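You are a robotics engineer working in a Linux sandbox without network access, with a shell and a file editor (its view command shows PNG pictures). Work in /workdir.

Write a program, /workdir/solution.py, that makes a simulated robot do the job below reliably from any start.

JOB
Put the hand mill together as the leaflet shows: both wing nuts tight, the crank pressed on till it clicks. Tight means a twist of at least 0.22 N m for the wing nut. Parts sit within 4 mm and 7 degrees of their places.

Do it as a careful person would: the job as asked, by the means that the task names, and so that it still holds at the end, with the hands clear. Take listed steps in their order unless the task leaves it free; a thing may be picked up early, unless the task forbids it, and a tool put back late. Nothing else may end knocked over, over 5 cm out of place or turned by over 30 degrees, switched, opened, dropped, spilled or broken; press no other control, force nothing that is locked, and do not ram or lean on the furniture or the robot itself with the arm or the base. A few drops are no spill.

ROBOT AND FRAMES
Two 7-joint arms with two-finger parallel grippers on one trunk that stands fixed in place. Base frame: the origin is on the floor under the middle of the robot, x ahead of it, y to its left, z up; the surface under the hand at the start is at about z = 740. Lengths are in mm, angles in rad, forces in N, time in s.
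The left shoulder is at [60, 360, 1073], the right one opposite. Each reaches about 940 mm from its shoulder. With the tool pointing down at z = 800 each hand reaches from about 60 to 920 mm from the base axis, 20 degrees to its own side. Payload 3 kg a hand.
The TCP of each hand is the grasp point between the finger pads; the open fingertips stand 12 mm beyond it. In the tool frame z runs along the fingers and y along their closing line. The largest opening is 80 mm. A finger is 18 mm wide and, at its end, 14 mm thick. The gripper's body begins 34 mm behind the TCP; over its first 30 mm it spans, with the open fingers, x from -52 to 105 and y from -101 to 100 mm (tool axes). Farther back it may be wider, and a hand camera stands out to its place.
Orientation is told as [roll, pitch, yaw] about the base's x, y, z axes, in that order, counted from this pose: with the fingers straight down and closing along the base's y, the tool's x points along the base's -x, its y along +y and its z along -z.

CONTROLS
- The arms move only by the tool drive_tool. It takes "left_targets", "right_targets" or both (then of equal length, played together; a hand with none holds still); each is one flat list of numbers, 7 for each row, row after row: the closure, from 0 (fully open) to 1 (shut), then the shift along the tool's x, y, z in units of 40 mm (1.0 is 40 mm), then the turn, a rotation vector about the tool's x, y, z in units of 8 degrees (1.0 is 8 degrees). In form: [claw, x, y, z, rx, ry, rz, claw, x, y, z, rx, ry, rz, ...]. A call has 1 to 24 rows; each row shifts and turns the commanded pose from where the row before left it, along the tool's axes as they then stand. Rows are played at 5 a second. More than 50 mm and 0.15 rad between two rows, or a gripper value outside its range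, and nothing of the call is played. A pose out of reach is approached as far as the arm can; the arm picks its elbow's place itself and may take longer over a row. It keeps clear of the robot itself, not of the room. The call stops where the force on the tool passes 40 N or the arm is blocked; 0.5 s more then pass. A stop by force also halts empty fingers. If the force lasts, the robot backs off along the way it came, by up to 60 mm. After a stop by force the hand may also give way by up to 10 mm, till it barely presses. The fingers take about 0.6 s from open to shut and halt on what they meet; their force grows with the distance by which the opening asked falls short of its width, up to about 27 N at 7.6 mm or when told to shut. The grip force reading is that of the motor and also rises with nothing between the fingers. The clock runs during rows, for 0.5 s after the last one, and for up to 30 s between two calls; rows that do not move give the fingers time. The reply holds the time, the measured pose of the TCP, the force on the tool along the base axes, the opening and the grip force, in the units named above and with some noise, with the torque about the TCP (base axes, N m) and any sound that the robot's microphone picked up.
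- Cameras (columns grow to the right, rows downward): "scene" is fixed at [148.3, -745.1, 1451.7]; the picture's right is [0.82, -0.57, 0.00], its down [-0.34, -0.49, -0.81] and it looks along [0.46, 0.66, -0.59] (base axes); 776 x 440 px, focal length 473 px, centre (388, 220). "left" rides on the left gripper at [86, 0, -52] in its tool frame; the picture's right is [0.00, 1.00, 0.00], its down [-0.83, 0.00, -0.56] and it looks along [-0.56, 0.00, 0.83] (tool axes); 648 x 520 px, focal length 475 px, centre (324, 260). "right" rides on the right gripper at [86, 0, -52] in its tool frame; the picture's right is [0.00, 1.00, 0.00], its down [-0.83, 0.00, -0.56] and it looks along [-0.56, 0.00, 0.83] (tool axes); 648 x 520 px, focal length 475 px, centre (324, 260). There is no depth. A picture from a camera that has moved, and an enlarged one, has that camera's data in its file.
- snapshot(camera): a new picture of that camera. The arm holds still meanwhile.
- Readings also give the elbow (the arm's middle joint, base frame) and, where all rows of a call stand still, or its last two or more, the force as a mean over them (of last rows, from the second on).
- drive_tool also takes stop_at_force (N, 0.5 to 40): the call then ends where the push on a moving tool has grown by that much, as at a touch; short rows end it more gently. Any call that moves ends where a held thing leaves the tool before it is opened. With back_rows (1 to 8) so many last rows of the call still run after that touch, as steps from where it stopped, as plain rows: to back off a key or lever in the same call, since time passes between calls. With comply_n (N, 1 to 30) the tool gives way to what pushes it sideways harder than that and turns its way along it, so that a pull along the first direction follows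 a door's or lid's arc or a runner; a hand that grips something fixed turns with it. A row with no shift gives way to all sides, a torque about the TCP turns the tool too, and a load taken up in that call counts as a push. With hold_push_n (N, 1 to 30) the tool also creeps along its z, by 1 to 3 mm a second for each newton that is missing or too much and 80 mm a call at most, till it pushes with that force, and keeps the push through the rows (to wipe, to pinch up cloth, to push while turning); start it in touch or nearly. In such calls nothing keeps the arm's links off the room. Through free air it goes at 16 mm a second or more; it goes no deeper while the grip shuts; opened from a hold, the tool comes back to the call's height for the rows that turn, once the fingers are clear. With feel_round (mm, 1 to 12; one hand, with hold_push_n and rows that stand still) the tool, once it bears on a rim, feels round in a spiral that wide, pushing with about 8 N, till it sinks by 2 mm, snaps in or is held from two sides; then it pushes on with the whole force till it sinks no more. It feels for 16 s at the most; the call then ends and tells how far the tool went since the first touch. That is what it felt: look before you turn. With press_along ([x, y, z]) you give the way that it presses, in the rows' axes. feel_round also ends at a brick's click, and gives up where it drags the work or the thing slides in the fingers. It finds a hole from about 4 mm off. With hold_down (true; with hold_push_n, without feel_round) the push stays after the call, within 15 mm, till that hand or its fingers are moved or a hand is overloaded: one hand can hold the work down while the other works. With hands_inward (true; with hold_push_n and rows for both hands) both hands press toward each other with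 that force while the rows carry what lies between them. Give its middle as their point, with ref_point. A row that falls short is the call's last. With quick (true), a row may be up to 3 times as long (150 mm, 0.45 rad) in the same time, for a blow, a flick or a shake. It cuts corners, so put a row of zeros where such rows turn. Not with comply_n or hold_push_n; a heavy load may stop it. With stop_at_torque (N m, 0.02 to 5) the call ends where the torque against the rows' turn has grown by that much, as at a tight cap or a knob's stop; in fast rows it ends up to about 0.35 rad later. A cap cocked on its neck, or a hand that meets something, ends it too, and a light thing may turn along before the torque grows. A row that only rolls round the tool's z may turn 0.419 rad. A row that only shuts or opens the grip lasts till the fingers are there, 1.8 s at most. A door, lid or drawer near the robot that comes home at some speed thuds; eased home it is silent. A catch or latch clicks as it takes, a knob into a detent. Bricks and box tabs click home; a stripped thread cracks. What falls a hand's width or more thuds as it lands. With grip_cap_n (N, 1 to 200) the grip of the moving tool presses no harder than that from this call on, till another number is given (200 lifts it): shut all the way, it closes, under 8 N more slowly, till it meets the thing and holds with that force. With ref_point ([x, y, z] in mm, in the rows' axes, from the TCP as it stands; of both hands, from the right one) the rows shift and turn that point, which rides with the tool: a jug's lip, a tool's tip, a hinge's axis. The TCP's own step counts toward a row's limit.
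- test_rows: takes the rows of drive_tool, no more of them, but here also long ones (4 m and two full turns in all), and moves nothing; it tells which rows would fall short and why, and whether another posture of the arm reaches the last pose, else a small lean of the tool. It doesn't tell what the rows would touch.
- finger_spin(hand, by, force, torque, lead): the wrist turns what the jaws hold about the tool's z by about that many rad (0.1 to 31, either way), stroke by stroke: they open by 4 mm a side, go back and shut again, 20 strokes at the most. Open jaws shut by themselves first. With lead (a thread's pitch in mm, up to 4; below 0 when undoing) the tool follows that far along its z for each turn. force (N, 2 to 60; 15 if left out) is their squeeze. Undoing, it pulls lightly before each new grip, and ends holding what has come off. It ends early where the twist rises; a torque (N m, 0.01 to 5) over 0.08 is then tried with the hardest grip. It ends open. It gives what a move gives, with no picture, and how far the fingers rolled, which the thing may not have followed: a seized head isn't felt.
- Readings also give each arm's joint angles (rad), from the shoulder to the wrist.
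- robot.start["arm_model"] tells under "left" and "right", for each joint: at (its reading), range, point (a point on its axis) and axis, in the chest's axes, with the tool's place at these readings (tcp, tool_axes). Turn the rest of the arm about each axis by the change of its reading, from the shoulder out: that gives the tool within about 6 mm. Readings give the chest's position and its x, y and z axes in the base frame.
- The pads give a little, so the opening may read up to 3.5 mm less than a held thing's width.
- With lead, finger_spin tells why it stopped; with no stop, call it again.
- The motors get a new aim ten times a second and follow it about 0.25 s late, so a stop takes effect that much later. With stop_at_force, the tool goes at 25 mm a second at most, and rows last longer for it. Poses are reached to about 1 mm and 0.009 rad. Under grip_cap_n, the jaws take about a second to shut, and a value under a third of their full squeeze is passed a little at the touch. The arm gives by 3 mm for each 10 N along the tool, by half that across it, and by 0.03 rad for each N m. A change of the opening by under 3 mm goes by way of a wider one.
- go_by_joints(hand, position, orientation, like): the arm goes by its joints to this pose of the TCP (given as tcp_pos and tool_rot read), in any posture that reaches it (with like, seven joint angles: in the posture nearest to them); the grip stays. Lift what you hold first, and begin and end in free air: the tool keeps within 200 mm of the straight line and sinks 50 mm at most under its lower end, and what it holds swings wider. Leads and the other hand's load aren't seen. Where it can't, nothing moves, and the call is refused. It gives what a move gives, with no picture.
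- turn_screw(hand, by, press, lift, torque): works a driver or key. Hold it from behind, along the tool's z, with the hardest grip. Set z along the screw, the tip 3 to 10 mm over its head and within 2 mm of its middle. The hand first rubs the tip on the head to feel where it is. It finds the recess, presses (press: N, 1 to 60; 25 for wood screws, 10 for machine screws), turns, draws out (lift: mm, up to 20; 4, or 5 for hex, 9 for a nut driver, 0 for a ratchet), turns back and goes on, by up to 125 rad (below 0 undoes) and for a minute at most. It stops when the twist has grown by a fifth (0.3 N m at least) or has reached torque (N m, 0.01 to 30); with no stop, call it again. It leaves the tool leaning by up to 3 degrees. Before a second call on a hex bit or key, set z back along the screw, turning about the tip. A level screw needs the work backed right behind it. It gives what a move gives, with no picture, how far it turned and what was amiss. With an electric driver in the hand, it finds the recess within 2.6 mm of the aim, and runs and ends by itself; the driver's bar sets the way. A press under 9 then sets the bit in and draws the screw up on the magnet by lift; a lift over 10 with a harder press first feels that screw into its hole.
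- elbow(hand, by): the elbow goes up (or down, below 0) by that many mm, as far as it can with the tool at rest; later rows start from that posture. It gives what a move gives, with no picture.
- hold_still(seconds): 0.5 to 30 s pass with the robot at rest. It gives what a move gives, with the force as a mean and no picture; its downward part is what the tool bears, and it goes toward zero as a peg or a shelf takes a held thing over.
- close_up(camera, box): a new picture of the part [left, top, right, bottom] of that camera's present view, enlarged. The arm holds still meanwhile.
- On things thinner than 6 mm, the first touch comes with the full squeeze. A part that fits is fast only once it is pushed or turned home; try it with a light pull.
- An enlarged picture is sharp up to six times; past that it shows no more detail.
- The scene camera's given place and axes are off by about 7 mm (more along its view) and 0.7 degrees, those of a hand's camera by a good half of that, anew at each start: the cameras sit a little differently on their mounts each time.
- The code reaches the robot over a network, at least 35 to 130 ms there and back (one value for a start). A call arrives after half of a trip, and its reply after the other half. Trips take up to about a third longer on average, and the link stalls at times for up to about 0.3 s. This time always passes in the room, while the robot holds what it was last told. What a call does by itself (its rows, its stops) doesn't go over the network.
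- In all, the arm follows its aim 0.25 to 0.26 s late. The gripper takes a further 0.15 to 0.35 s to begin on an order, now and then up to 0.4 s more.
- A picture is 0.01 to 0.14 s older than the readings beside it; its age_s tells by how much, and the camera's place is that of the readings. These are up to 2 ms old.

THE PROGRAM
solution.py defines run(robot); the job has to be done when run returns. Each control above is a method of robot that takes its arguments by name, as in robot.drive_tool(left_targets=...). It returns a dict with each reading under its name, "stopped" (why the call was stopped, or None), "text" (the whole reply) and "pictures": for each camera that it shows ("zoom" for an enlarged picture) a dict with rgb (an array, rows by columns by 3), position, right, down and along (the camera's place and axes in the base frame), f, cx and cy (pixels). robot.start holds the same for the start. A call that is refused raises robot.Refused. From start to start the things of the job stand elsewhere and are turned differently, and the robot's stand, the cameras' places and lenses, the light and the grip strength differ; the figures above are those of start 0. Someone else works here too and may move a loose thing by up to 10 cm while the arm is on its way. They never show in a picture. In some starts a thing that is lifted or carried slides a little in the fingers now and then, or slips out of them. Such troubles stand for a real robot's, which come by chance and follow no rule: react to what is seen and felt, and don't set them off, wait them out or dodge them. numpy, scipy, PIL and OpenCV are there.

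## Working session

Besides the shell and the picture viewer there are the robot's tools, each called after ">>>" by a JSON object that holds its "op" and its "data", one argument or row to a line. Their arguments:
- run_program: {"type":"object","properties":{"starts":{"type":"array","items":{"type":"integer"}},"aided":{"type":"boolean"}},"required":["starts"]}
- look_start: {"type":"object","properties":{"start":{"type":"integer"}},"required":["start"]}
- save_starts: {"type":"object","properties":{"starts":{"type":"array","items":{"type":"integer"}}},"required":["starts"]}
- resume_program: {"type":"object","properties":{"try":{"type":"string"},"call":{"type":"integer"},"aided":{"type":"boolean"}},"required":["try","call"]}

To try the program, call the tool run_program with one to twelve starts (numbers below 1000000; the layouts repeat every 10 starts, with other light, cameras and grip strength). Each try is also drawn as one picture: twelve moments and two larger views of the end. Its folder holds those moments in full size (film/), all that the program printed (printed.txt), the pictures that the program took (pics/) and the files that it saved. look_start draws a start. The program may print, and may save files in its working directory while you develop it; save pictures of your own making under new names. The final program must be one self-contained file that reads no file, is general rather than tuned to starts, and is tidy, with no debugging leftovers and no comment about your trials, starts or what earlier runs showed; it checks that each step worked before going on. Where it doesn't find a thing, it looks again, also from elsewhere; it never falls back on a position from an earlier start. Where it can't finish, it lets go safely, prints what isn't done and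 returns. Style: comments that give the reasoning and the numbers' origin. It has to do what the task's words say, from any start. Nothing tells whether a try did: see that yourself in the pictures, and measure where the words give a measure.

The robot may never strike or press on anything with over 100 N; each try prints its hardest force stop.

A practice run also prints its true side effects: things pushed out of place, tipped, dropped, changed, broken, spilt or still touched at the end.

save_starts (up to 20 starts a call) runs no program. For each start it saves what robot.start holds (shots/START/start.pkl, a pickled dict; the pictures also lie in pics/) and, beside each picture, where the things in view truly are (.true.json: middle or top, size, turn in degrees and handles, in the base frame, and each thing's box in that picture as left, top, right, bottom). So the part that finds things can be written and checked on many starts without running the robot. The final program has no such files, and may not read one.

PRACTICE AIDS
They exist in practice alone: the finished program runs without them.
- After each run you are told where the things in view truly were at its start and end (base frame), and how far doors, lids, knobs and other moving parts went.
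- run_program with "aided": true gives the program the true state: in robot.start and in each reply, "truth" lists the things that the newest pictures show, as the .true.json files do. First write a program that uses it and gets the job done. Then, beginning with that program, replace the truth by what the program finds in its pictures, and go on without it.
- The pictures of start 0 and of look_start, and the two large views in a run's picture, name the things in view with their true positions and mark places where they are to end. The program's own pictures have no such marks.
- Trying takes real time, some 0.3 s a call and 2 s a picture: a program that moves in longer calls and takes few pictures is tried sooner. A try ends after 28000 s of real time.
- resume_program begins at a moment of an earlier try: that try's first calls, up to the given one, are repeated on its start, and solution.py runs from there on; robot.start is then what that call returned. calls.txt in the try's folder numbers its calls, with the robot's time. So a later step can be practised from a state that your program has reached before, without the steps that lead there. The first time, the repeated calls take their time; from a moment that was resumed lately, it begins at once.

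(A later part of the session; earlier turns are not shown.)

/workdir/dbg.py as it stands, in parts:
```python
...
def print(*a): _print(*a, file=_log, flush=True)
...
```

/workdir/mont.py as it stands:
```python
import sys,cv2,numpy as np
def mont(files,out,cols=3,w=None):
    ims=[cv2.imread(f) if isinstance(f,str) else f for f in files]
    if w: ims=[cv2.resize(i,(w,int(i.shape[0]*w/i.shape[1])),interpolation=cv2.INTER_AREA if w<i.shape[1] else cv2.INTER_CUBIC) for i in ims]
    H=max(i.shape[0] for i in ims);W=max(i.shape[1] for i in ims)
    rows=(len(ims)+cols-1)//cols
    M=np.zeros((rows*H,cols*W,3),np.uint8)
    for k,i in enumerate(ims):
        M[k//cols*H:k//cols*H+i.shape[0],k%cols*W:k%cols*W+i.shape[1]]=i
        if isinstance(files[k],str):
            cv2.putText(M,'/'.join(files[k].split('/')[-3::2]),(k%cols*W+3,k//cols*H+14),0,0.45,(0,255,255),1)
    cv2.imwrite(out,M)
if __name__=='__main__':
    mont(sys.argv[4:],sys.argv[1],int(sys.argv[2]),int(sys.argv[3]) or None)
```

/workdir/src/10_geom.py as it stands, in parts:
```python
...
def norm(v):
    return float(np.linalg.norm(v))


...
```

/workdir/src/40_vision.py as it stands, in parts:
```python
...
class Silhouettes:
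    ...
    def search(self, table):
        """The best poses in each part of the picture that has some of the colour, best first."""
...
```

```bash
cd /workdir; grep -E "at  |fwd |back " runs/028_start48/log.txt | cut -c1-220; grep -E "at  |fwd |back " runs/028_start50/log.txt | cut -c1-220 | tail -9; grep -E "at  |fwd |back " runs/028_start46/log.txt | cut -c1-220 | tail -6
```

```text
[  88 #69] at   0.00 [ 0.1 18.6  0.7] [ -7.6  45.   29.8 111.5  94.   65.1  23.9] [ 337.8  355.9 1246.2] []
[  94 #70] fwd  3.15 [ 1.3 17.8 -1.7] [  -5.1   44.9   27.   110.9   95.3   67.3 -156.4] [ 334.4  349.4 1242.9] []
[  99 #71] back -0.00 [-1.6 17.6  2. ] [ -8.5  45.1  31.  111.8  93.7  64.3  24.1] [ 339.2  358.9 1246.1] []
[ 103 #76] at   0.01 [-0.1 16.3 -0.6] [ -8.4  45.8  30.9 111.2  93.6  64.5  23.3] [ 341.8  360.1 1241.8] []
[ 108 #77] fwd  3.15 [-0.6 15.8  2.5] [  -5.1   43.9   27.4  111.6   95.7   66.3 -156.2] [ 330.2  346.4 1252.7] []
[ 114 #78] back 0.00 [ 1.  16.6 -3. ] [ -8.1  46.4  30.4 110.6  93.2  65.2  23.7] [ 338.8  358.5 1240.6] []
[ 117 #83] at   0.01 [ 0.3 15.5  0.5] [ -8.1  45.8  30.6 111.   93.5  64.9  23.7] [ 339.6  355.7 1240.6] []
[ 123 #84] fwd  3.15 [ 0.7 17.2 -2.2] [  -4.7   44.3   26.8  111.3   95.7   66.4 -156.7] [ 335.4  345.  1246. ] []
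[ 128 #85] back 0.01 [-2.4 17.6  3.3] [ -8.2  45.3  30.5 111.6  93.4  65.6  23.7] [ 338.2  356.8 1246.6] []
[ 130 #87] at   0.01 [ 0.1 17.1 -0.3] [ -7.9  45.5  30.3 111.3  93.8  64.7  23.4] [ 339.6  357.5 1241.3] []
[ 135 #88] fwd  3.16 [ 1.2 17.2  0.6] [  -4.5   44.3   26.4  111.    95.3   67.3 -156.5] [ 335.8  348.  1246.6] []
[ 140 #89] back 0.00 [-1.4 16.9 -1.2] [ -8.2  45.4  30.7 111.9  94.6  64.4  22.8] [ 337.   356.7 1244.9] []
[ 144 #94] at   0.01 [ 0.2 16.1  0.2] [ -8.   45.4  30.6 111.4  94.2  64.3  23. ] [ 339.8  356.2 1243.8] []
[ 150 #95] fwd  3.16 [ 0.4 17.   0.5] [  -4.9   44.8   26.7  110.8   94.8   67.9 -156.5] [ 338.6  345.4 1246.2] []
[ 155 #96] back 0.01 [-0.8 16.4 -2.1] [ -8.1  45.5  30.8 111.6  94.3  63.7  22.7] [ 334.2  358.5 1244.4] []
[ 157 #98] at   0.01 [ 0.1 17.3 -0.3] [ -8.3  45.7  30.8 111.3  93.6  64.6  23. ] [ 340.   359.5 1241.8] []
[ 162 #99] fwd  3.16 [ 0.5 17.3  0.4] [  -6.4   45.    28.6  111.    94.    66.1 -156.5] [ 339.7  351.7 1246.7] []
[ 168 #100] back 0.01 [-1.8 16.9 -0.2] [ -8.7  45.4  31.4 112.1  94.6  63.9  22.3] [ 336.6  356.8 1243.6] []
[ 171 #105] at   0.01 [ 0.5 17.5 -0.7] [ -8.6  45.8  31.  111.2  93.3  64.4  23.1] [ 339.6  360.8 1240.5] []
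[ 177 #106] fwd  3.16 [-0.7 17.5  1.9] [  -6.7   44.5   29.   111.7   94.9   65.6 -157.1] [ 331.6  352.6 1251.1] []
[ 182 #107] back 0.01 [ 0.1 17.9 -1. ] [ -8.2  45.9  30.4 111.   93.1  65.2  23.4] [ 339.2  356.1 1243.4] []
[ 186 #112] at   0.02 [ 0.1 16.5 -0.2] [ -8.1  45.8  30.6 111.2  93.8  64.8  22.8] [ 339.3  358.7 1244. ] []
[ 191 #113] fwd  3.16 [ 0.1 17.2 -0.1] [  -6.5   45.1   28.6  111.    93.8   66.1 -156.5] [ 337.6  352.5 1243.8] []
[ 197 #114] back 0.01 [ 0.2 17.   0.4] [ -9.2  45.7  32.  111.7  93.9  63.4  22.6] [ 339.1  363.  1245.8] []
[ 199 #117] at   0.02 [ 0.  17.4  0.3] [ -9.3  46.   31.8 111.4  93.3  64.   22.4] [ 336.6  363.2 1241.5] []
[ 204 #118] fwd  3.16 [-1.3 16.9 -0.2] [  -6.2   44.8   28.3  111.3   94.5   66.3 -157.2] [ 337.7  349.5 1242.7] []
[ 210 #119] back 0.02 [ 2.4 17.6  1. ] [ -8.9  45.8  31.4 111.1  93.2  63.9  23.1] [ 338.5  359.2 1241.7] []
[ 212 #122] at   0.02 [-0.1 17.2  0.1] [ -8.9  46.1  31.4 111.1  92.8  64.4  22.8] [ 337.9  360.  1240.2] []
[ 218 #123] fwd  3.16 [ 0.5 17.2  0.8] [  -5.9   44.4   28.1  111.6   95.4   65.9 -157.4] [ 334.9  350.6 1250.6] []
[ 223 #124] back 0.02 [-1.2 16.8 -0.6] [ -8.6  46.   31.  111.1  92.8  64.8  22.9] [ 341.2  359.  1241.8] []
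[ 227 #129] at   0.03 [ 0.  17.4  0.7] [ -8.6  45.6  31.1 111.4  93.3  64.3  22.5] [ 336.9  360.  1243.5] []
[ 232 #130] fwd  3.16 [-0.3 17.9 -1.2] [  -6.6   45.3   28.6  111.3   94.7   66.3 -157.7] [ 339.   354.9 1243.3] []
[ 238 #131] back 0.02 [-0.6 18.5  1.7] [ -9.4  45.4  31.9 111.8  93.1  63.5  22.6] [ 338.1  361.3 1244.4] []
[ 242 #136] at   0.03 [ 0.1 17.2 -0.1] [ -9.3  46.2  31.9 111.1  92.7  64.1  22.5] [ 339.4  359.3 1242.4] []
[ 247 #137] fwd  3.17 [-0.1 17.  -0.5] [  -6.3   44.8   28.5  111.4   95.    65.9 -157.8] [ 337.   350.8 1245. ] []
[ 252 #138] back 0.02 [-1.1 18.3  1.8] [ -9.1  45.6  31.5 111.5  92.9  64.4  22.9] [ 338.3  358.4 1243.4] []
[ 217 #120] fwd  3.17 [ 0.8 17.8 -0.2] [ -32.1   81.    69.7  108.9   57.5   26.8 -149.7] [ 366.7  461.2 1092.3] []
[ 222 #121] back 0.03 [-0.7 17.7 -0.2] [-22.2  63.2  55.8 107.   77.9  41.9  24.2] [ 365.4  414.9 1173.5] []
[ 224 #124] at   0.03 [-0.3 17.2 -0. ] [-22.5  63.8  56.1 106.9  78.5  41.9  23. ] [ 366.6  411.3 1170.3] []
[ 230 #125] fwd  3.17 [-0.1 17.4  0.5] [ -32.1   80.7   69.8  109.    56.1   26.5 -148.3] [ 368.8  463.6 1096.3] []
[ 236 #126] back 0.03 [-0.5 16.9 -1.3] [-22.8  64.3  56.5 107.1  78.8  41.3  22.6] [ 367.7  412.1 1164.9] []
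[ 240 #131] at   0.03 [-0.2 16.5 -0.2] [-22.8  64.4  56.6 107.   78.9  41.5  22.2] [ 368.1  415.2 1170.8] []
[ 245 #132] fwd  3.18 [ 0.1 16.1  0.3] [ -31.3   79.5   69.   108.6   56.5   27.3 -148.5] [ 369.2  457.1 1100.1] []
[ 250 #133] back 0.03 [-0.  16.6 -0.4] [-23.   64.6  56.7 107.1  80.1  41.4  21.3] [ 366.9  416.2 1168.5] []
setback bridge the bridge keeps being elsewhere
[ 236 #132] fwd  3.16 [ 1.  17.7 -3.1] [ -18.4   58.1   44.3  101.2   79.1   53.8 -150.6] [ 363.9  398.4 1189.1] []
[ 241 #133] back 0.01 [-2.5 17.3  4.6] [-14.1  53.9  38.5 101.6  83.4  58.9  29.6] [ 356.7  380.1 1205.1] []
[ 245 #138] at   0.02 [ 0.3 17.1  0.1] [-13.8  54.7  38.4 101.   83.6  58.6  28.7] [ 360.5  381.4 1203.5] []
[ 251 #139] fwd  3.16 [ 0.4 16.8 -0.2] [ -18.3   57.7   44.2  101.3   79.2   53.9 -150.7] [ 363.9  399.1 1191.3] []
[ 256 #140] back 0.02 [-1.3 17.1  0.1] [-14.1  54.6  38.6 101.5  84.2  58.6  28.5] [ 358.2  382.2 1202.4] []
setback wing nut the fingers did not get hold of the wing nut
```

```bash
cd /workdir; for p in "hubbed" "eared" "bridge" "wing" "auger" "hopper" "crank"; do grep -h "DROP $p" runs/028_*/log.txt | cut -c17-170; done; grep -h -E "setback|left the tool|Traceback" runs/028_*/log.txt | cut -c1-200
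```

```text
hubbed plate [647.7 -65.7 879.5] [([666.0, 60.0, 754.0], 180, -1.0)] 3
hubbed plate [694.6 -12.9 931. ] [([616.0, 5.0, 754.0], 180, 66.0)] 3
hubbed plate [909.8 347.9 900.8] [([895.0, 493.0, 754.0], 180, -16.0)] 3
hubbed plate [648.2  35.2 879.5] [([649.0, 102.0, 754.0], 179, 97.0)] 3
hubbed plate [672.  -38.  932.1] [([552.0, 170.0, 14.0], 180, 14.0)] 3
hubbed plate [783.7 149.8 930.7] [([765.0, 215.0, 754.0], 180, 141.0)] 3
 hubbed plate [884.3 208.6 936. ] [([854.0, 253.0, 754.0], 180, 103.0)] 3
hubbed plate [647.8  33.9 882.3] [([647.0, 86.0, 754.0], 180, 90.0)] 3
 hubbed plate [740.7  95.3 928.7] [([629.0, 230.0, 783.0], 90, 20.0)] 3
hubbed plate [909.  453.5 835.5] [([909.0, 419.0, 798.0], 40, -90.0)] 3
 hubbed plate [710.3  10.3 930. ] [([661.0, 67.0, 754.0], 180, -82.0)] 3
hubbed plate [906.7 251.1 865. ] [([879.0, 322.0, 754.0], 180, 116.0)] 3
 eared plate [890.4 176.6 838.7] [([885.0, 131.0, 758.0], 19, -92.0)] 5
 eared plate [649.5 -52.3 880.4] [([651.0, -52.0, 783.0], 90, 0.0)] 5
 eared plate [695.   99.5 890.3] [([694.0, 100.0, 783.0], 90, 6.0)] 5
 eared plate [868.8 278.8 863. ] [([861.0, 278.0, 807.0], 90, 100.0)] 5
 eared plate [648.6 -50.2 881.1] [([649.0, -51.0, 783.0], 90, 13.0)] 5
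 eared plate [767.6 102.4 932.3] [([798.0, 151.0, 759.0], 159, 84.0)] 5
 eared plate [707.7   7.7 888.9] [([757.0, 56.0, 758.0], 161, 87.0)] 5
 eared plate [779.9 201.1 888.1] [([780.0, 201.0, 783.0], 90, -24.0)] 5
 eared plate [648.8  -2.5 877.8] [([647.0, -3.0, 783.0], 90, 14.0)] 5
 eared plate [652.4 -52.  880.6] [([651.0, -52.0, 783.0], 90, 0.0)] 5
 eared plate [650.6 -52.1 881.3] [([678.0, -51.0, 783.0], 90, 0.0)] 5
 bridge [672.5  78.5 879.2] [([673.0, 79.0, 750.0], 90, 59.0)] 7
 bridge [650.5  67.1 880.5] [([646.0, -29.0, 750.0], 90, 93.0)] 7
 bridge [638.7 -17.9 880.3] [([639.0, -17.0, 750.0], 90, 46.0)] 7
 bridge [649.1  17.9 881.8] [([648.0, 18.0, 750.0], 90, 50.0)] 7
 bridge [745.4  25.4 785.9] [([742.0, 10.0, 750.0], 90, 76.0)] 7
 bridge [671.6  92.5 851.3] [([692.0, 103.0, 771.0], 69, -53.0)] 7
 bridge [649.2  17.  878.9] [([621.0, 138.0, 750.0], 90, 152.0)] 7
 bridge [648.3 181.9 862.4] [([648.0, 183.0, 750.0], 90, 60.0)] 6
 bridge [646.1   5.5 839.1] [([647.0, 7.0, 750.0], 90, 55.0)] 7
 wing nut [648.8 203.2 806.9] [([842.0, 361.0, 751.0], 0, -107.0), ([648.0, 197.0, 751.0], 0, -118.0)] 14
 wing nut [813.6 273.4 799.3] [([811.0, 274.0, 753.0], 41, -120.0), ([648.0, 197.0, 751.0], 0, -118.0)] 16
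 wing nut [709.3 -42.7 881.8] [([737.0, -37.0, 747.0], 90, 138.0), ([282.0, -58.0, 11.0], 0, -131.0)] 17
 wing nut [590.2  55.5 880.3] [([714.0, 154.0, 747.0], 90, -15.0), ([566.0, 22.0, 747.0], 90, 129.0)] 9
 wing nut [737.4 153.4 849.2] [([680.0, 88.0, 752.0], 6, 156.0), ([731.0, 106.0, 751.0], 0, 86.0)] 9
 wing nut [593.  -36.2 872.9] [([598.0, -49.0, 757.0], 63, 131.0), ([739.0, 298.0, 751.0], 0, 163.0)] 9
 wing nut [721.7  98.4 835.1] [([598.0, -49.0, 757.0], 63, 131.0), ([718.0, 11.0, 747.0], 90, 1.0)] 11
 wing nut [657.6 232.8 875.9] [([814.0, 347.0, 751.0], 0, 79.0), ([640.0, 271.0, 746.0], 115, -121.0)] 9
 wing nut [743.2 115.3 847. ] [([739.0, 67.0, 751.0], 0, 96.0), ([640.0, 271.0, 746.0], 115, -121.0)] 11
 wing nut [701.8 210.9 797. ] [([814.0, 117.0, 751.0], 0, 159.0), ([702.0, 181.0, 746.0], 115, -3.0)] 9
 wing nut [737.6 223.4 832.4] [([733.0, 213.0, 751.0], 0, -70.0), ([586.0, 60.0, 751.0], 0, -116.0)] 9
 wing nut [768.5 106.  788.5] [([767.0, 78.0, 747.0], 90, 170.0), ([782.0, 301.0, 751.0], 0, 12.0)] 9
 wing nut [750.1 168.5 822.9] [([767.0, 78.0, 747.0], 90, 170.0), ([716.0, 145.0, 746.0], 115, 144.0)] 11
 wing nut [782.8 259.5 810.7] [([646.0, 119.0, 751.0], 0, 12.0), ([781.0, 251.0, 751.0], 0, -113.0)] 8
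 wing nut [590.2 -44.4 879.8] [([842.0, 361.0, 751.0], 0, -107.0), ([543.0, -32.0, 747.0], 90, 165.0)] 14
 wing nut [710.3 -44.7 879.9] [([647.0, -18.0, 747.0], 90, -74.0), ([543.0, -32.0, 747.0], 90, 165.0)] 16
 wing nut [766.3 154.9 876. ] [([754.0, 86.0, 751.0], 0, 178.0), ([531.0, -60.0, 747.0], 90, -55.0)] 9
 auger [635.6   9.3 864. ] [([426.0, -58.0, 18.0], 90, 74.0)] 18
 auger [655.6  21.3 858.9] [([845.0, 118.0, 758.0], 90, -134.0)] 19
 auger [649.7  68.  880.3] [([651.0, 53.0, 768.0], 106, -87.0)] 11
 auger [573.  283.7 788. ] [([573.0, 283.0, 758.0], 90, 179.0)] 11
 auger [625.4 123.3 825.2] [([626.0, 122.0, 758.0], 90, -177.0)] 13
 auger [637.1  61.5 865.1] [([640.0, 86.0, 762.0], 85, 9.0)] 13
 auger [699.9  18.8 883.1] [([610.0, 287.0, 758.0], 90, 3.0)] 12
 auger [649.8  69.9 879.5] [([745.0, 73.0, 758.0], 90, -178.0)] 11
 auger [655.5  74.9 859.3] [([668.0, 85.0, 758.0], 90, -2.0)] 13
 auger [611.5 325.6 815.4] [([612.0, 326.0, 758.0], 90, -174.0)] 10
 auger [650.1 -30.8 880.9] [([640.0, -25.0, 767.0], 99, -33.0)] 18
 auger [650.1 -30.7 880.8] [([612.0, -42.0, 761.0], 95, -91.0)] 11
 hopper [ 648.8 -179.4  991. ] [([890.0, -1.0, 772.0], 65, 30.0)] 20
 hopper [ 680.4 -229.7  991.8] [([726.0, -156.0, 772.0], 65, 33.0)] 21
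 hopper [648.4 -78.6 990.1] [([726.0, -182.0, 773.0], 65, -156.0)] 13
 hopper [ 683.6 -127.1  990.3] [([739.0, -39.0, 772.0], 65, 113.0)] 13
 hopper [ 648.9 -189.1  991.5] [([793.0, -386.0, 773.0], 64, 43.0)] 15
 hopper [ 786.  -244.8  922.7] [([819.0, -296.0, 773.0], 64, -26.0)] 15
 hopper [ 798.1 -177.1  853.2] [([796.0, -176.0, 782.0], 0, 39.0)] 14
 hopper [650.5 -79.3 989.5] [([663.0, -87.0, 965.0], 28, -53.0)] 13
 hopper [ 816.  -295.7  920. ] [([813.0, -299.0, 782.0], 0, 105.0)] 15
 hopper [647.9  20.4 990.3] [([967.0, -67.0, 773.0], 64, -50.0)] 12
 hopper [ 650.2 -178.2  990.7] [([-130.0, 576.0, 33.0], 64, -115.0)] 20
 hopper [ 649.1 -179.2  991.2] [([642.0, -163.0, 964.0], 31, 127.0)] 13
 crank [ 697.  -321.   881.8] [([692.0, -322.0, 752.0], 90, 177.0)] 22
 crank [ 698.  -321.3  881.4] [([685.0, -318.0, 752.0], 90, 177.0)] 23
 crank [ 696.1 -218.1  880.5] [([642.0, -266.0, 752.0], 90, 108.0)] 15
 crank [ 698.3 -220.   881.9] [([695.0, -222.0, 752.0], 90, 178.0)] 15
 crank [ 696.5 -329.6  872.1] [([686.0, -317.0, 752.0], 90, 174.0)] 17
 crank [ 700.  -269.9  881.9] [([661.0, -312.0, 752.0], 90, 153.0)] 17
 crank [ 742.5 -331.1  786.5] [([740.0, -338.0, 752.0], 90, 166.0)] 16
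 crank [ 696.3 -228.2  875. ] [([677.0, -233.0, 752.0], 90, 175.0)] 15
 crank [ 650.  -321.5  811.2] [([645.0, -327.0, 752.0], 90, 175.0)] 17
 crank [ 665.3 -179.3  839.3] [([664.0, -180.0, 752.0], 90, 172.0)] 14
 crank [ 695.3 -327.8  874. ] [([691.0, -326.0, 752.0], 90, 174.0)] 22
 crank [ 647.7 -359.2  828.2] [([647.0, -358.0, 752.0], 90, -180.0)] 15
setback bridge the bridge keeps being elsewhere
setback bridge the bridge keeps being elsewhere
setback wing nut the fingers did not get hold of the wing nut
setback eared plate the fingers did not get hold of the eared plate
setback bridge the bridge keeps being elsewhere
```

```bash
cd /workdir; python3 - <<'E'
import re,glob,numpy as np
for f in sorted(glob.glob('runs/02[57]_*/log.txt')):
    out=[];prev=None
    for l in open(f):
        if 'pick' in l: prev=None; t0=int(l[1:5])
        m=re.search(r'held (.*?) e0.*slide \[(.*?)\] \[(.*?)\]',l)
        if m:
            s=np.array(m[2].split(),float); r=np.array(m[3].split(),float)
            d=s-(prev[0] if prev else 0); dr=r-(prev[1] if prev else 0)
            if np.linalg.norm(d)>(2.5 if prev else 6.5 if m[1]=='hopper' else 3.5) or np.linalg.norm(dr)>70: out.append(f'{m[1]}@{int(l[1:5])-t0}s {d.round(1)} {dr.round()}')
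            prev=(s,r)
        if 'LOST' in l: out.append(l[:40].strip()+f' @{int(l[1:5])-t0}s')
    print(f[5:16],out)
E
python3 mont.py m.jpg 4 400 runs/028_start40/d003*.jpg runs/028_start41/d00[35]*.jpg runs/028_start49/d003*.jpg runs/028_start45/d0{05,09,15}*.jpg runs/028_start47/d0{07,13}*.jpg runs/028_start40/d005*.jpg runs/028_start50/d0{16,18}*.jpg
```

```text
025_start0/ ['hubbed plate@7s [-5.9 -1.7 -5.4] [ -2. 109. -37.]', 'hubbed plate@12s [ 1.6  1.5 -7.1] [ 0.  0. 30.]', 'wing nut@6s [ 0.2  1.4 -2.1] [ 22. 110. -10.]', 'crank@42s [-6.8 -0.4  3.6] [-77.   6. -68.]', 'crank@46s [ 2.4 -4.8  5. ] [30. 73. 32.]', 'crank@49s [4.9 4.7 7.1] [-100.   -1.   40.]']
025_start1/ []
025_start4/ []
025_start6/ []
027_start30 ['[ 321 #280] LOST wing nut [671.9 305.1 7 @55s']
027_start31 ['wing nut@4s [-1.  -2.7  0.3] [ 10.  10. -81.]', 'crank@1s [-0.   0.3 -0.2] [ -26. -115.    3.]', 'crank@1s [ 0.3  0.9 -3.1] [-13. -77.  -3.]', 'crank@1s [ 0.6  0.5 -3.8] [ 26. -70.  -1.]', '[1070 #816] LOST crank [ 608.8 -423.8  7 @18s']
027_start32 ['[1036 #761] LOST hopper [ 811.1 -251.6 @54s']
027_start33 ['[  73 #61] LOST wing nut [682.   85.4 75 @-979s', '[ 638 #460] LOST wing nut [795.3 376.2 7 @325s', 'wing nut@6s [0.4 1.1 0.9] [  36. -210.   28.]', 'wing nut@12s [-0.4  0.1  0.4] [ -29. -215.  -24.]']
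027_start34 ['[ 303 #270] LOST wing nut [658.8  81.4 7 @29s', 'crank@1s [-0.8  0.4  3.5] [-16.  18.   2.]', 'crank@0s [-0.4 -0.3  3.5] [-19.  25.   2.]', 'crank@1s [0.1 0.2 3.6] [-17.  34.   2.]']
027_start35 ['[ 939 #682] LOST crank [ 644.6 -332.2  8 @2s', 'hopper@17s [ 1.4 -4.   5.2] [-25. -22. -12.]']
027_start36 []
027_start37 []
027_start38 []
027_start39 ['[  92 #80] LOST wing nut [769.4 239.  78 @3s', '[ 304 #268] LOST wing nut [770.2 230.7 7 @38s', '[ 342 #306] LOST wing nut [590.7 142.3 8 @16s']
```

View /workdir/m.jpg

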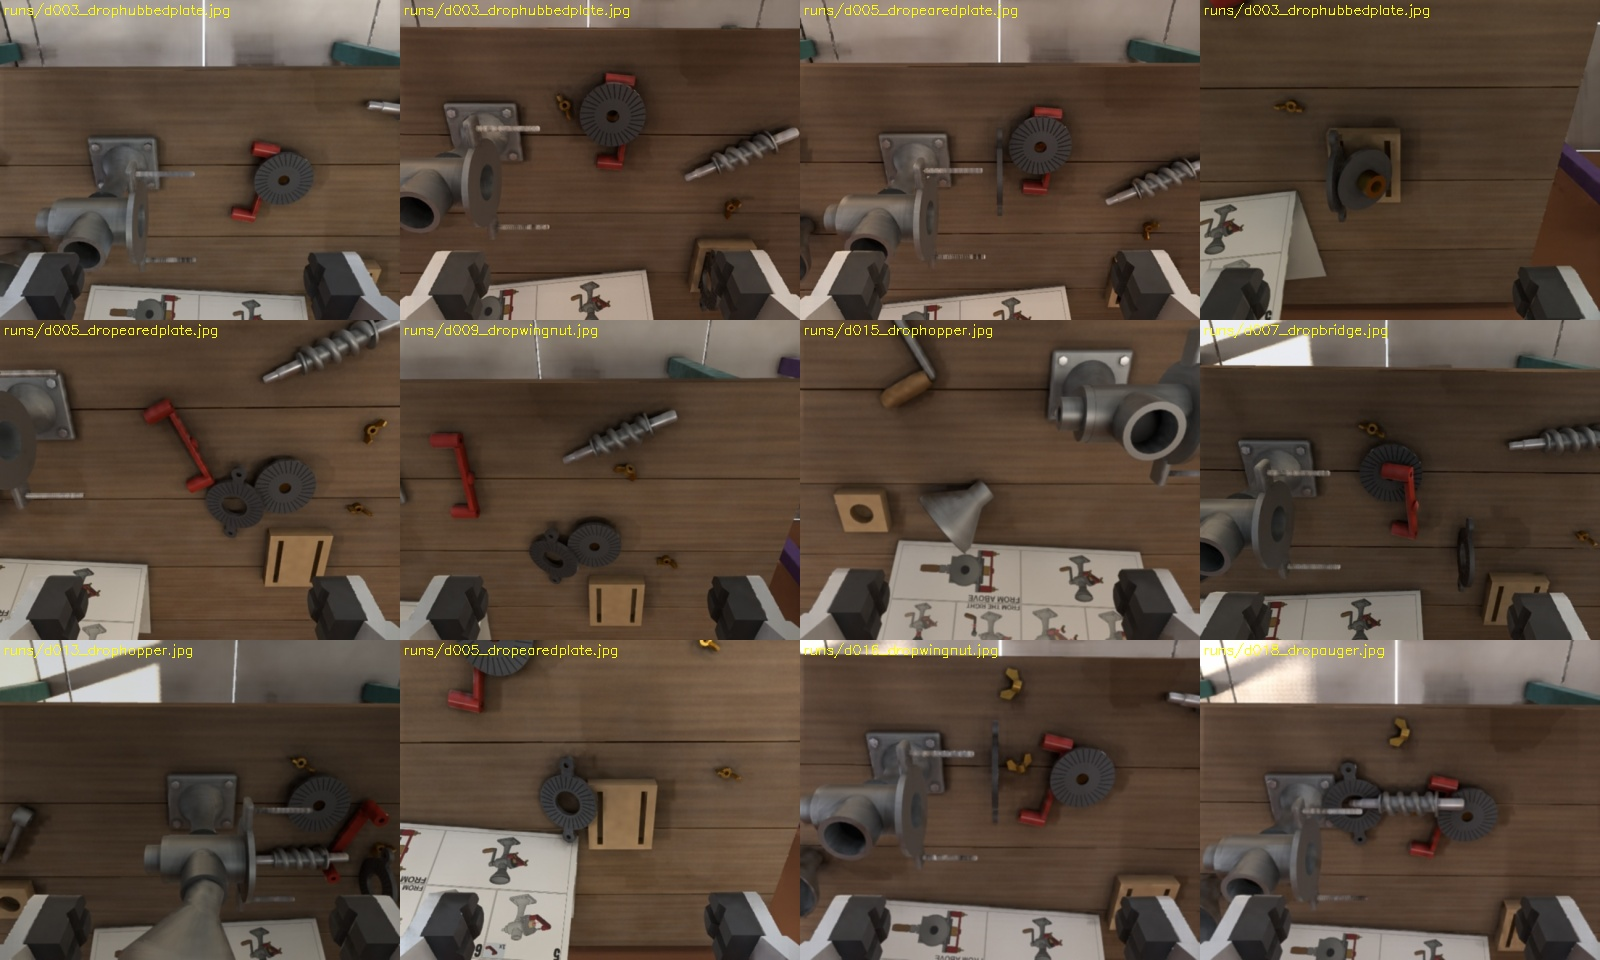

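```bash
cd /workdir && wc -l src/*.py && cat mk.sh && cat src/10_geom.py src/20_shape.py src/25_parts.py
```

```text
  100 src/10_geom.py
  133 src/20_shape.py
  115 src/25_parts.py
  128 src/27_grips.py
  120 src/30_arm.py
  270 src/40_vision.py
   75 src/50_room.py
  314 src/60_bench.py
  272 src/70_job.py
 1527 total
cd /workdir; if [ "$1" = final ]; then cat src/*.py > solution.py; else cat src/*.py dbg.py $1 > solution.py; fi; python3 -c "exec(open('solution.py').read())"
import contextlib
import copy
import functools
import itertools
import re

import cv2
import numpy as np
from scipy.spatial import cKDTree
from scipy.spatial.transform import Rotation

# ----------------------------------------------------------------------------
# Geometry.  Millimetres and radians; a pose is a 4 x 4 matrix.
# ----------------------------------------------------------------------------
X, Y, Z = np.eye(3)
ORIGIN = np.zeros(3)
FINGERS_DOWN = np.diag([-1.0, 1.0, -1.0])  # the tool's axes at roll, pitch, yaw 0


def vec(*numbers):
    return np.array(numbers, float)


def norm(v):
    return float(np.linalg.norm(v))


def unit(v):
    v = np.asarray(v, float)
    return v / np.maximum(np.linalg.norm(v, axis=-1, keepdims=True), 1e-12)


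def turn(rotvec):
    return Rotation.from_rotvec(np.array(rotvec, float)).as_matrix()


def turn_vector(matrix):
    return Rotation.from_matrix(matrix).as_rotvec()


def pose(place=ORIGIN, axes=np.eye(3)):
    T = np.eye(4)
    T[:3, :3], T[:3, 3] = axes, place
    return T


def squared_up(T):
    """T without the rounding errors that pile up in its axes."""
    return pose(T[:3, 3], turn(turn_vector(T[:3, :3])))


def inverse(T):
    return pose(-T[:3, :3].T @ T[:3, 3], T[:3, :3].T)


def apply(T, points):
    return np.asarray(points, float) @ T[:3, :3].T + T[:3, 3]


def shifted(T, by):
    return pose(T[:3, 3] + by, T[:3, :3])


def backed(tool, by):
    """The tool drawn back along its fingers."""
    return shifted(tool, -by * tool[:3, 2])


def rolled(T, angle):
    """T turned about its own y, which is the axis of the mill and of every part."""
    return T @ pose(ORIGIN, turn(Y * angle))


def distance(A, B):
    return norm(A[:3, 3] - B[:3, 3])


def turn_between(A, B):
    return norm(turn_vector(A[:3, :3].T @ B[:3, :3]))


def angle_between(a, b):
    return float(np.arctan2(norm(np.cross(a, b)), np.dot(a, b)))


def nudge(six):
    """The pose that shifts by six[:3] and turns by six[3:]."""
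    return pose(six[:3], turn(six[3:]))


def axes_from(z, x):
    """Right-handed axes with this z and with x as near to the given one as can be."""
    z = unit(z)
    x = unit(np.asarray(x, float) - z * np.dot(x, z))
    return np.column_stack([x, np.cross(z, x), z])


def wrap(angle, period=2 * np.pi):
    return (angle + period / 2) % period - period / 2


# ----------------------------------------------------------------------------
# Shapes: turned solids and slabs, with the edges that they show to a camera.
# ----------------------------------------------------------------------------
def circle(origin, frame, radius, height, count):
    angle = np.arange(count) * 2 * np.pi / count
    return origin + np.column_stack([radius * np.cos(angle), radius * np.sin(angle), 0 * angle + height]) @ frame.T


class Shape:
    def __init__(self, colour="grey"):
        self.cones, self.rings, self.slabs, self.lines = [], [], [], []
        self.lumps = []  # (colour, corners) of convex pieces, for silhouettes
        self.skin = np.zeros((0, 3))  # points on the surface, for clearances
        self.colour = colour

    def paint(self, colour):
        """Sets the colour of the pieces that are added next."""
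        self.colour = colour
        return self

    def middle(self):
        return (self.skin.min(0) + self.skin.max(0)) / 2

    def size(self):
        return 2 * np.linalg.norm(self.skin - self.middle, axis=1).max()

    def cover(self, points):
        """Adds skin points; of those that share a 5 mm cell, one is enough."""
        points = np.vstack([self.skin, points])
        self.skin = points[np.unique(np.round(points / 5), axis=0, return_index=True)[1]]

    def turned(self, origin, axis, profile, edges=True):
        """Adds a solid of revolution; profile: (radius, height), anticlockwise round the material."""
        origin, axis, profile = vec(*origin), vec(*axis), np.array(profile, float)
        frame = axes_from(axis, X if abs(axis[0]) < 0.9 else Y)
        steps = np.diff(profile, axis=0)
        normals = unit(np.column_stack([steps[:, 1], -steps[:, 0]]))
        for a, b, normal in zip(profile, profile[1:], normals):
            self.cones.append((origin, frame, a, b, normal, edges))
            if normal[0] > 0:
                self.lumps.append((self.colour, np.vstack([circle(origin, frame, *end, 16) for end in (a, b)])))
            self.cover(np.vstack([circle(origin, frame, r, h, int(r) + 6)
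                                  for r, h in np.linspace(a, b, int(norm(b - a) / 6) + 2)]))
        closed = np.allclose(profile[0], profile[-1])
        for i in range(0 if closed else 1, len(normals)):
            # A bend of under 30 degrees shows no crease.
            if edges and profile[i, 0] > 0 and normals[i - 1] @ normals[i] < 0.87:
                self.rings.append((origin, frame, profile[i], unit(normals[i - 1] + normals[i])))
        return self

    def rod(self, origin, axis, radius, start, end, bore=0.0, edges=True):
        profile = [(bore, start), (radius, start), (radius, end), (bore, end)]
        return self.turned(origin, axis, profile + profile[:1] if bore else profile, edges)

    def slab(self, corners, thickness, edges=True):
        """Adds a convex polygon, given by its corners, drawn out to both sides."""
        corners = np.array(corners, float)
        sides = np.roll(corners, -1, axis=0) - corners
        face = unit(np.cross(sides[0], sides[1]))
        outs, half = unit(np.cross(sides, face)), face * thickness / 2
        normals = np.vstack([outs, face, -face])
        spots = np.vstack([corners, corners[0] + half, corners[0] - half])
        self.slabs.append((normals, (normals * spots).sum(1)))
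        self.lumps.append((self.colour, np.vstack([corners - half, corners + half])))
        step = max(5, np.abs(sides).max() / 20)
        rim = np.vstack([np.linspace(c, c + s, int(norm(s) / step) + 2) for c, s in zip(corners, sides)])
        inward = np.linspace(rim, corners.mean(0), int(np.abs(sides).max() / step / 2) + 1).reshape(-1, 3)
        self.cover(np.vstack([inward - half, inward + half]))
        for i, corner in enumerate(corners if edges else ()):
            self.lines.append((corner - half, corner + half, unit(outs[i - 1] + outs[i])))
            for s in (-1, 1):
                self.lines.append((corner + s * half, corner + sides[i] + s * half, unit(outs[i] + s * face)))
        return self

    def box(self, low, high, edges=True):
        (x0, y0, z0), (x1, y1, z1) = low, high
        z = (z0 + z1) / 2
        return self.slab([(x0, y0, z), (x1, y0, z), (x1, y1, z), (x0, y1, z)], abs(z1 - z0), edges)

    def outline(self, eye, spacing):
        """Points on the creases and on the outlines seen from eye: place, tangent, outward way."""
        parts, lines = [], list(self.lines)
        for origin, frame, (r, h), out in self.rings:
            radial = circle(np.zeros(3), frame, 1, 0, max(12, int(2 * np.pi * r / spacing)))
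            parts.append((origin + r * radial + h * frame[:, 2], np.cross(frame[:, 2], radial),
                          out[0] * radial + out[1] * frame[:, 2]))
        for origin, frame, a, b, normal, edges in self.cones:
            if not edges or normal[0] < 0.3:
                continue
            e = (eye - origin) @ frame
            grazing = (a[0] - normal[1] * (e[2] - a[1]) / normal[0]) / max(np.hypot(*e[:2]), 1e-6)
            for side in (-1, 1) if abs(grazing) < 1 else ():
                angle = np.arctan2(e[1], e[0]) + side * np.arccos(grazing)
                radial = frame @ vec(np.cos(angle), np.sin(angle), 0)
                lines.append((*(origin + r * radial + h * frame[:, 2] for r, h in (a, b)),
                              normal[0] * radial + normal[1] * frame[:, 2]))
        for a, b, out in lines:
            count = int(norm(b - a) / spacing)
            if count:
                share = (np.arange(count)[:, None] + 0.5) / count
                parts.append((a + share * (b - a), np.tile(unit(b - a), (count, 1)),
                              np.tile(out, (count, 1))))
        return [np.vstack(column) for column in zip(*parts)]

    def hides(self, points, eye):
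        """Which of the points have some of this shape between them and the eye."""
        hidden = np.zeros(len(points), bool)
        rays = eye - points
        with np.errstate(all="ignore"):
            for origin, frame, a, b, _, _ in self.cones:
                p, d = (points - origin) @ frame, rays @ frame
                if abs(a[1] - b[1]) < 1e-6:
                    t = (a[1] - p[:, 2]) / d[:, 2]
                    r = np.hypot(p[:, 0] + t * d[:, 0], p[:, 1] + t * d[:, 1])
                    hidden |= (t > 0) & (t < 1) & ((r - a[0]) * (r - b[0]) <= 0)
                    continue
                slope = (b[0] - a[0]) / (b[1] - a[1])
                r, dr = a[0] + slope * (p[:, 2] - a[1]), slope * d[:, 2]
                qa = d[:, 0] ** 2 + d[:, 1] ** 2 - dr ** 2
                qb = p[:, 0] * d[:, 0] + p[:, 1] * d[:, 1] - r * dr
                root = np.sqrt(qb ** 2 - qa * (p[:, 0] ** 2 + p[:, 1] ** 2 - r ** 2))
                for t in ((-qb - root) / qa, (-qb + root) / qa):
                    h = p[:, 2] + t * d[:, 2]
                    hidden |= (t > 0) & (t < 1) & ((h - a[1]) * (h - b[1]) <= 0)
            for normals, offsets in self.slabs:
                rate = rays @ normals.T
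                t = (offsets - points @ normals.T) / rate
                enter, leave = np.where(rate < 0, t, -np.inf).max(1), np.where(rate >= 0, t, np.inf).min(1)
                hidden |= (enter < leave) & (leave > 0) & (enter < 1)
        return hidden


# ----------------------------------------------------------------------------
# The mill and its parts.  Sizes were measured in enlarged pictures.
# The mill's frame lies in the middle of its flange: y along the studs, z up.
# A part's frame has y along its axis; it goes on towards -y.
# ----------------------------------------------------------------------------
AXIS_HEIGHT = 140  # of the mill's axis over the table
STUD_X = 60
NECK_Y, NECK_TOP = -48, 51.8
UPRIGHT = turn(X * np.pi / 2)  # stands a part's axis on end


def mill_shape():
    shape = Shape().turned(ORIGIN, Y, [
        (7.3, -109.8), (15, -109.8), (15, -91.4), (26, -91.4), (26, -6), (45.8, -6), (45.8, 0),
        (19, 0), (19, -85), (7.3, -85), (7.3, -109.8)])
    shape.rod((0, NECK_Y, 0), Z, 23, 5, NECK_TOP, bore=17.3)
    for side in (-1, 1):
        shape.rod((side * STUD_X, 0, 0), Y, 3, -2, 59)
        shape.box((side * 40, -8, -11), (side * 72, -0.3, 11), edges=False)
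    shape.turned((0, -39, 0), Z, [(32, -129), (18, -105), (15, -70), (19, -20)], edges=False)
    return shape.box((-45, -84, -AXIS_HEIGHT), (45, 6, -129), edges=False)


def auger_shape():
    shape = Shape().turned(ORIGIN, Y, [
        (0, 0), (3.3, 0), (5.5, 2.2), (5.5, 17.3), (6.9, 19.3), (6.9, 47), (13.9, 47), (13.9, 50), (0, 50)])
    shape.rod(ORIGIN, Y, 17, 53, 127, edges=False)  # stands for the helix, whose turn is not known
    return shape.turned(ORIGIN, Y, [(0, 127), (18, 127), (18, 130), (7.9, 130), (7.9, 163.7), (5.6, 166), (0, 166)])


def eared_shape():
    shape = Shape().rod(ORIGIN, Y, 45, -3.5, 3.5, bore=20)
    for side in (-1, 1):
        shape.rod((side * STUD_X, 0, 0), Y, 10.6, -3.5, 3.5, bore=3.5)
        shape.box((side * 40, -3.4, -6), (side * 55, 3.4, 6), edges=False)
    return shape


def hubbed_shape():
    shape = Shape().rod(ORIGIN, Y, 44, 0, 7, bore=8.4).paint("brass")
    return shape.turned(ORIGIN, Y, [(16, 7), (16, 28), (8.4, 28), (8.4, 7)])


def bridge_shape():
    shape = Shape("red").box((-55, 31, -9), (55, 37.9, 9)).rod(ORIGIN, Y, 9, 37, 42)
    for side in (-1, 1):
        shape.rod((side * STUD_X, 0, 0), Y, 10, 0, 38, bore=3.4)
    return shape


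def nut_shape():
    shape = Shape("brass").rod(ORIGIN, Y, 7.5, 0, 9.5, bore=3.3)
    for side in (-1, 1):
        wing = [(5.1, 0.5), (17.7, 9.5), (17.7, 21), (11, 21), (5.1, 9.5)]
        shape.slab([(0, y, side * r) for r, y in wing], 3.3)
    return shape


def crank_shape():
    shape = Shape().turned(ORIGIN, Y, [(0, 18), (5.8, 18), (5.8, 0), (13.2, 0), (13.2, 19), (10.3, 22), (0, 22)])
    shape.box((10, 6, -5), (98, 15, 5)).paint("wood")
    return shape.turned((95, 0, 0), Y, [(0, 15), (8.8, 15), (12.2, 29.5), (12.2, 75), (8.8, 85), (0, 85)])


def hopper_shape():
    return Shape().turned(ORIGIN, Y, [
        (14.3, 0), (16.8, 0), (16.8, 22), (54, 77.5), (54, 85), (50.4, 85), (50.4, 76), (14.3, 19), (14.3, 0)])


def leaflet_shape():
    shape = Shape().slab([(0, -211, 0), (0, 211, 0), (151, 211, 261), (151, -211, 261)], 3)
    return shape.box((0, -211, 0), (170, 211, 2), edges=False)


def hand_boxes(opening):
    """The hand as boxes (low, high) in its tool frame: pads, fingers, body, camera, wrist."""
    gap = opening / 2
    boxes = [((-9.5, gap, -12), (9.5, gap + 14.5, 12)), ((-11, gap, -34), (11, gap + 26, -12))]
    boxes += [((x0, -y1, z0), (x1, -y0, z1)) for (x0, y0, z0), (x1, y1, z1) in boxes]
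    boxes += [((-26, -101, -64), (26, 101, -35)), ((-34, -102, -105), (34, 102, -64)), ((-53, -22, -84), (0, 22, -41)),
              ((68, -20, -78), (92, 20, -41)), ((92, -20, -78), (106, 20, -52)), ((30, -10, -102), (80, 10, -58)),
              ((-46, -100, -150), (46, 100, -105)), ((-60, -60, -260), (60, 60, -150))]
    return np.array(boxes, float)


def hand_shape(opening, fingers_only=False):
    shape = Shape()
    for low, high in hand_boxes(opening)[:4 if fingers_only else None]:
        shape.box(low, high, edges=False)
    return shape


class Thing:
    """Something on the table.  Its rests are the poses it can lie in, each with the period of
    its looks as it is turned about the vertical."""

    def __init__(self, name, shape, *rests):
        self.name, self.shape, self.rests = name, shape, rests
        self.pose = None

    @property
    def middle(self):
        return apply(self.pose, self.shape.middle)

    def at(self, T):
        """A copy at another pose."""
        other = copy.copy(self)
        other.pose = T
        return other


def resting(height, axes=np.eye(3), period=2 * np.pi):
    return pose(Z * height, axes), period
```

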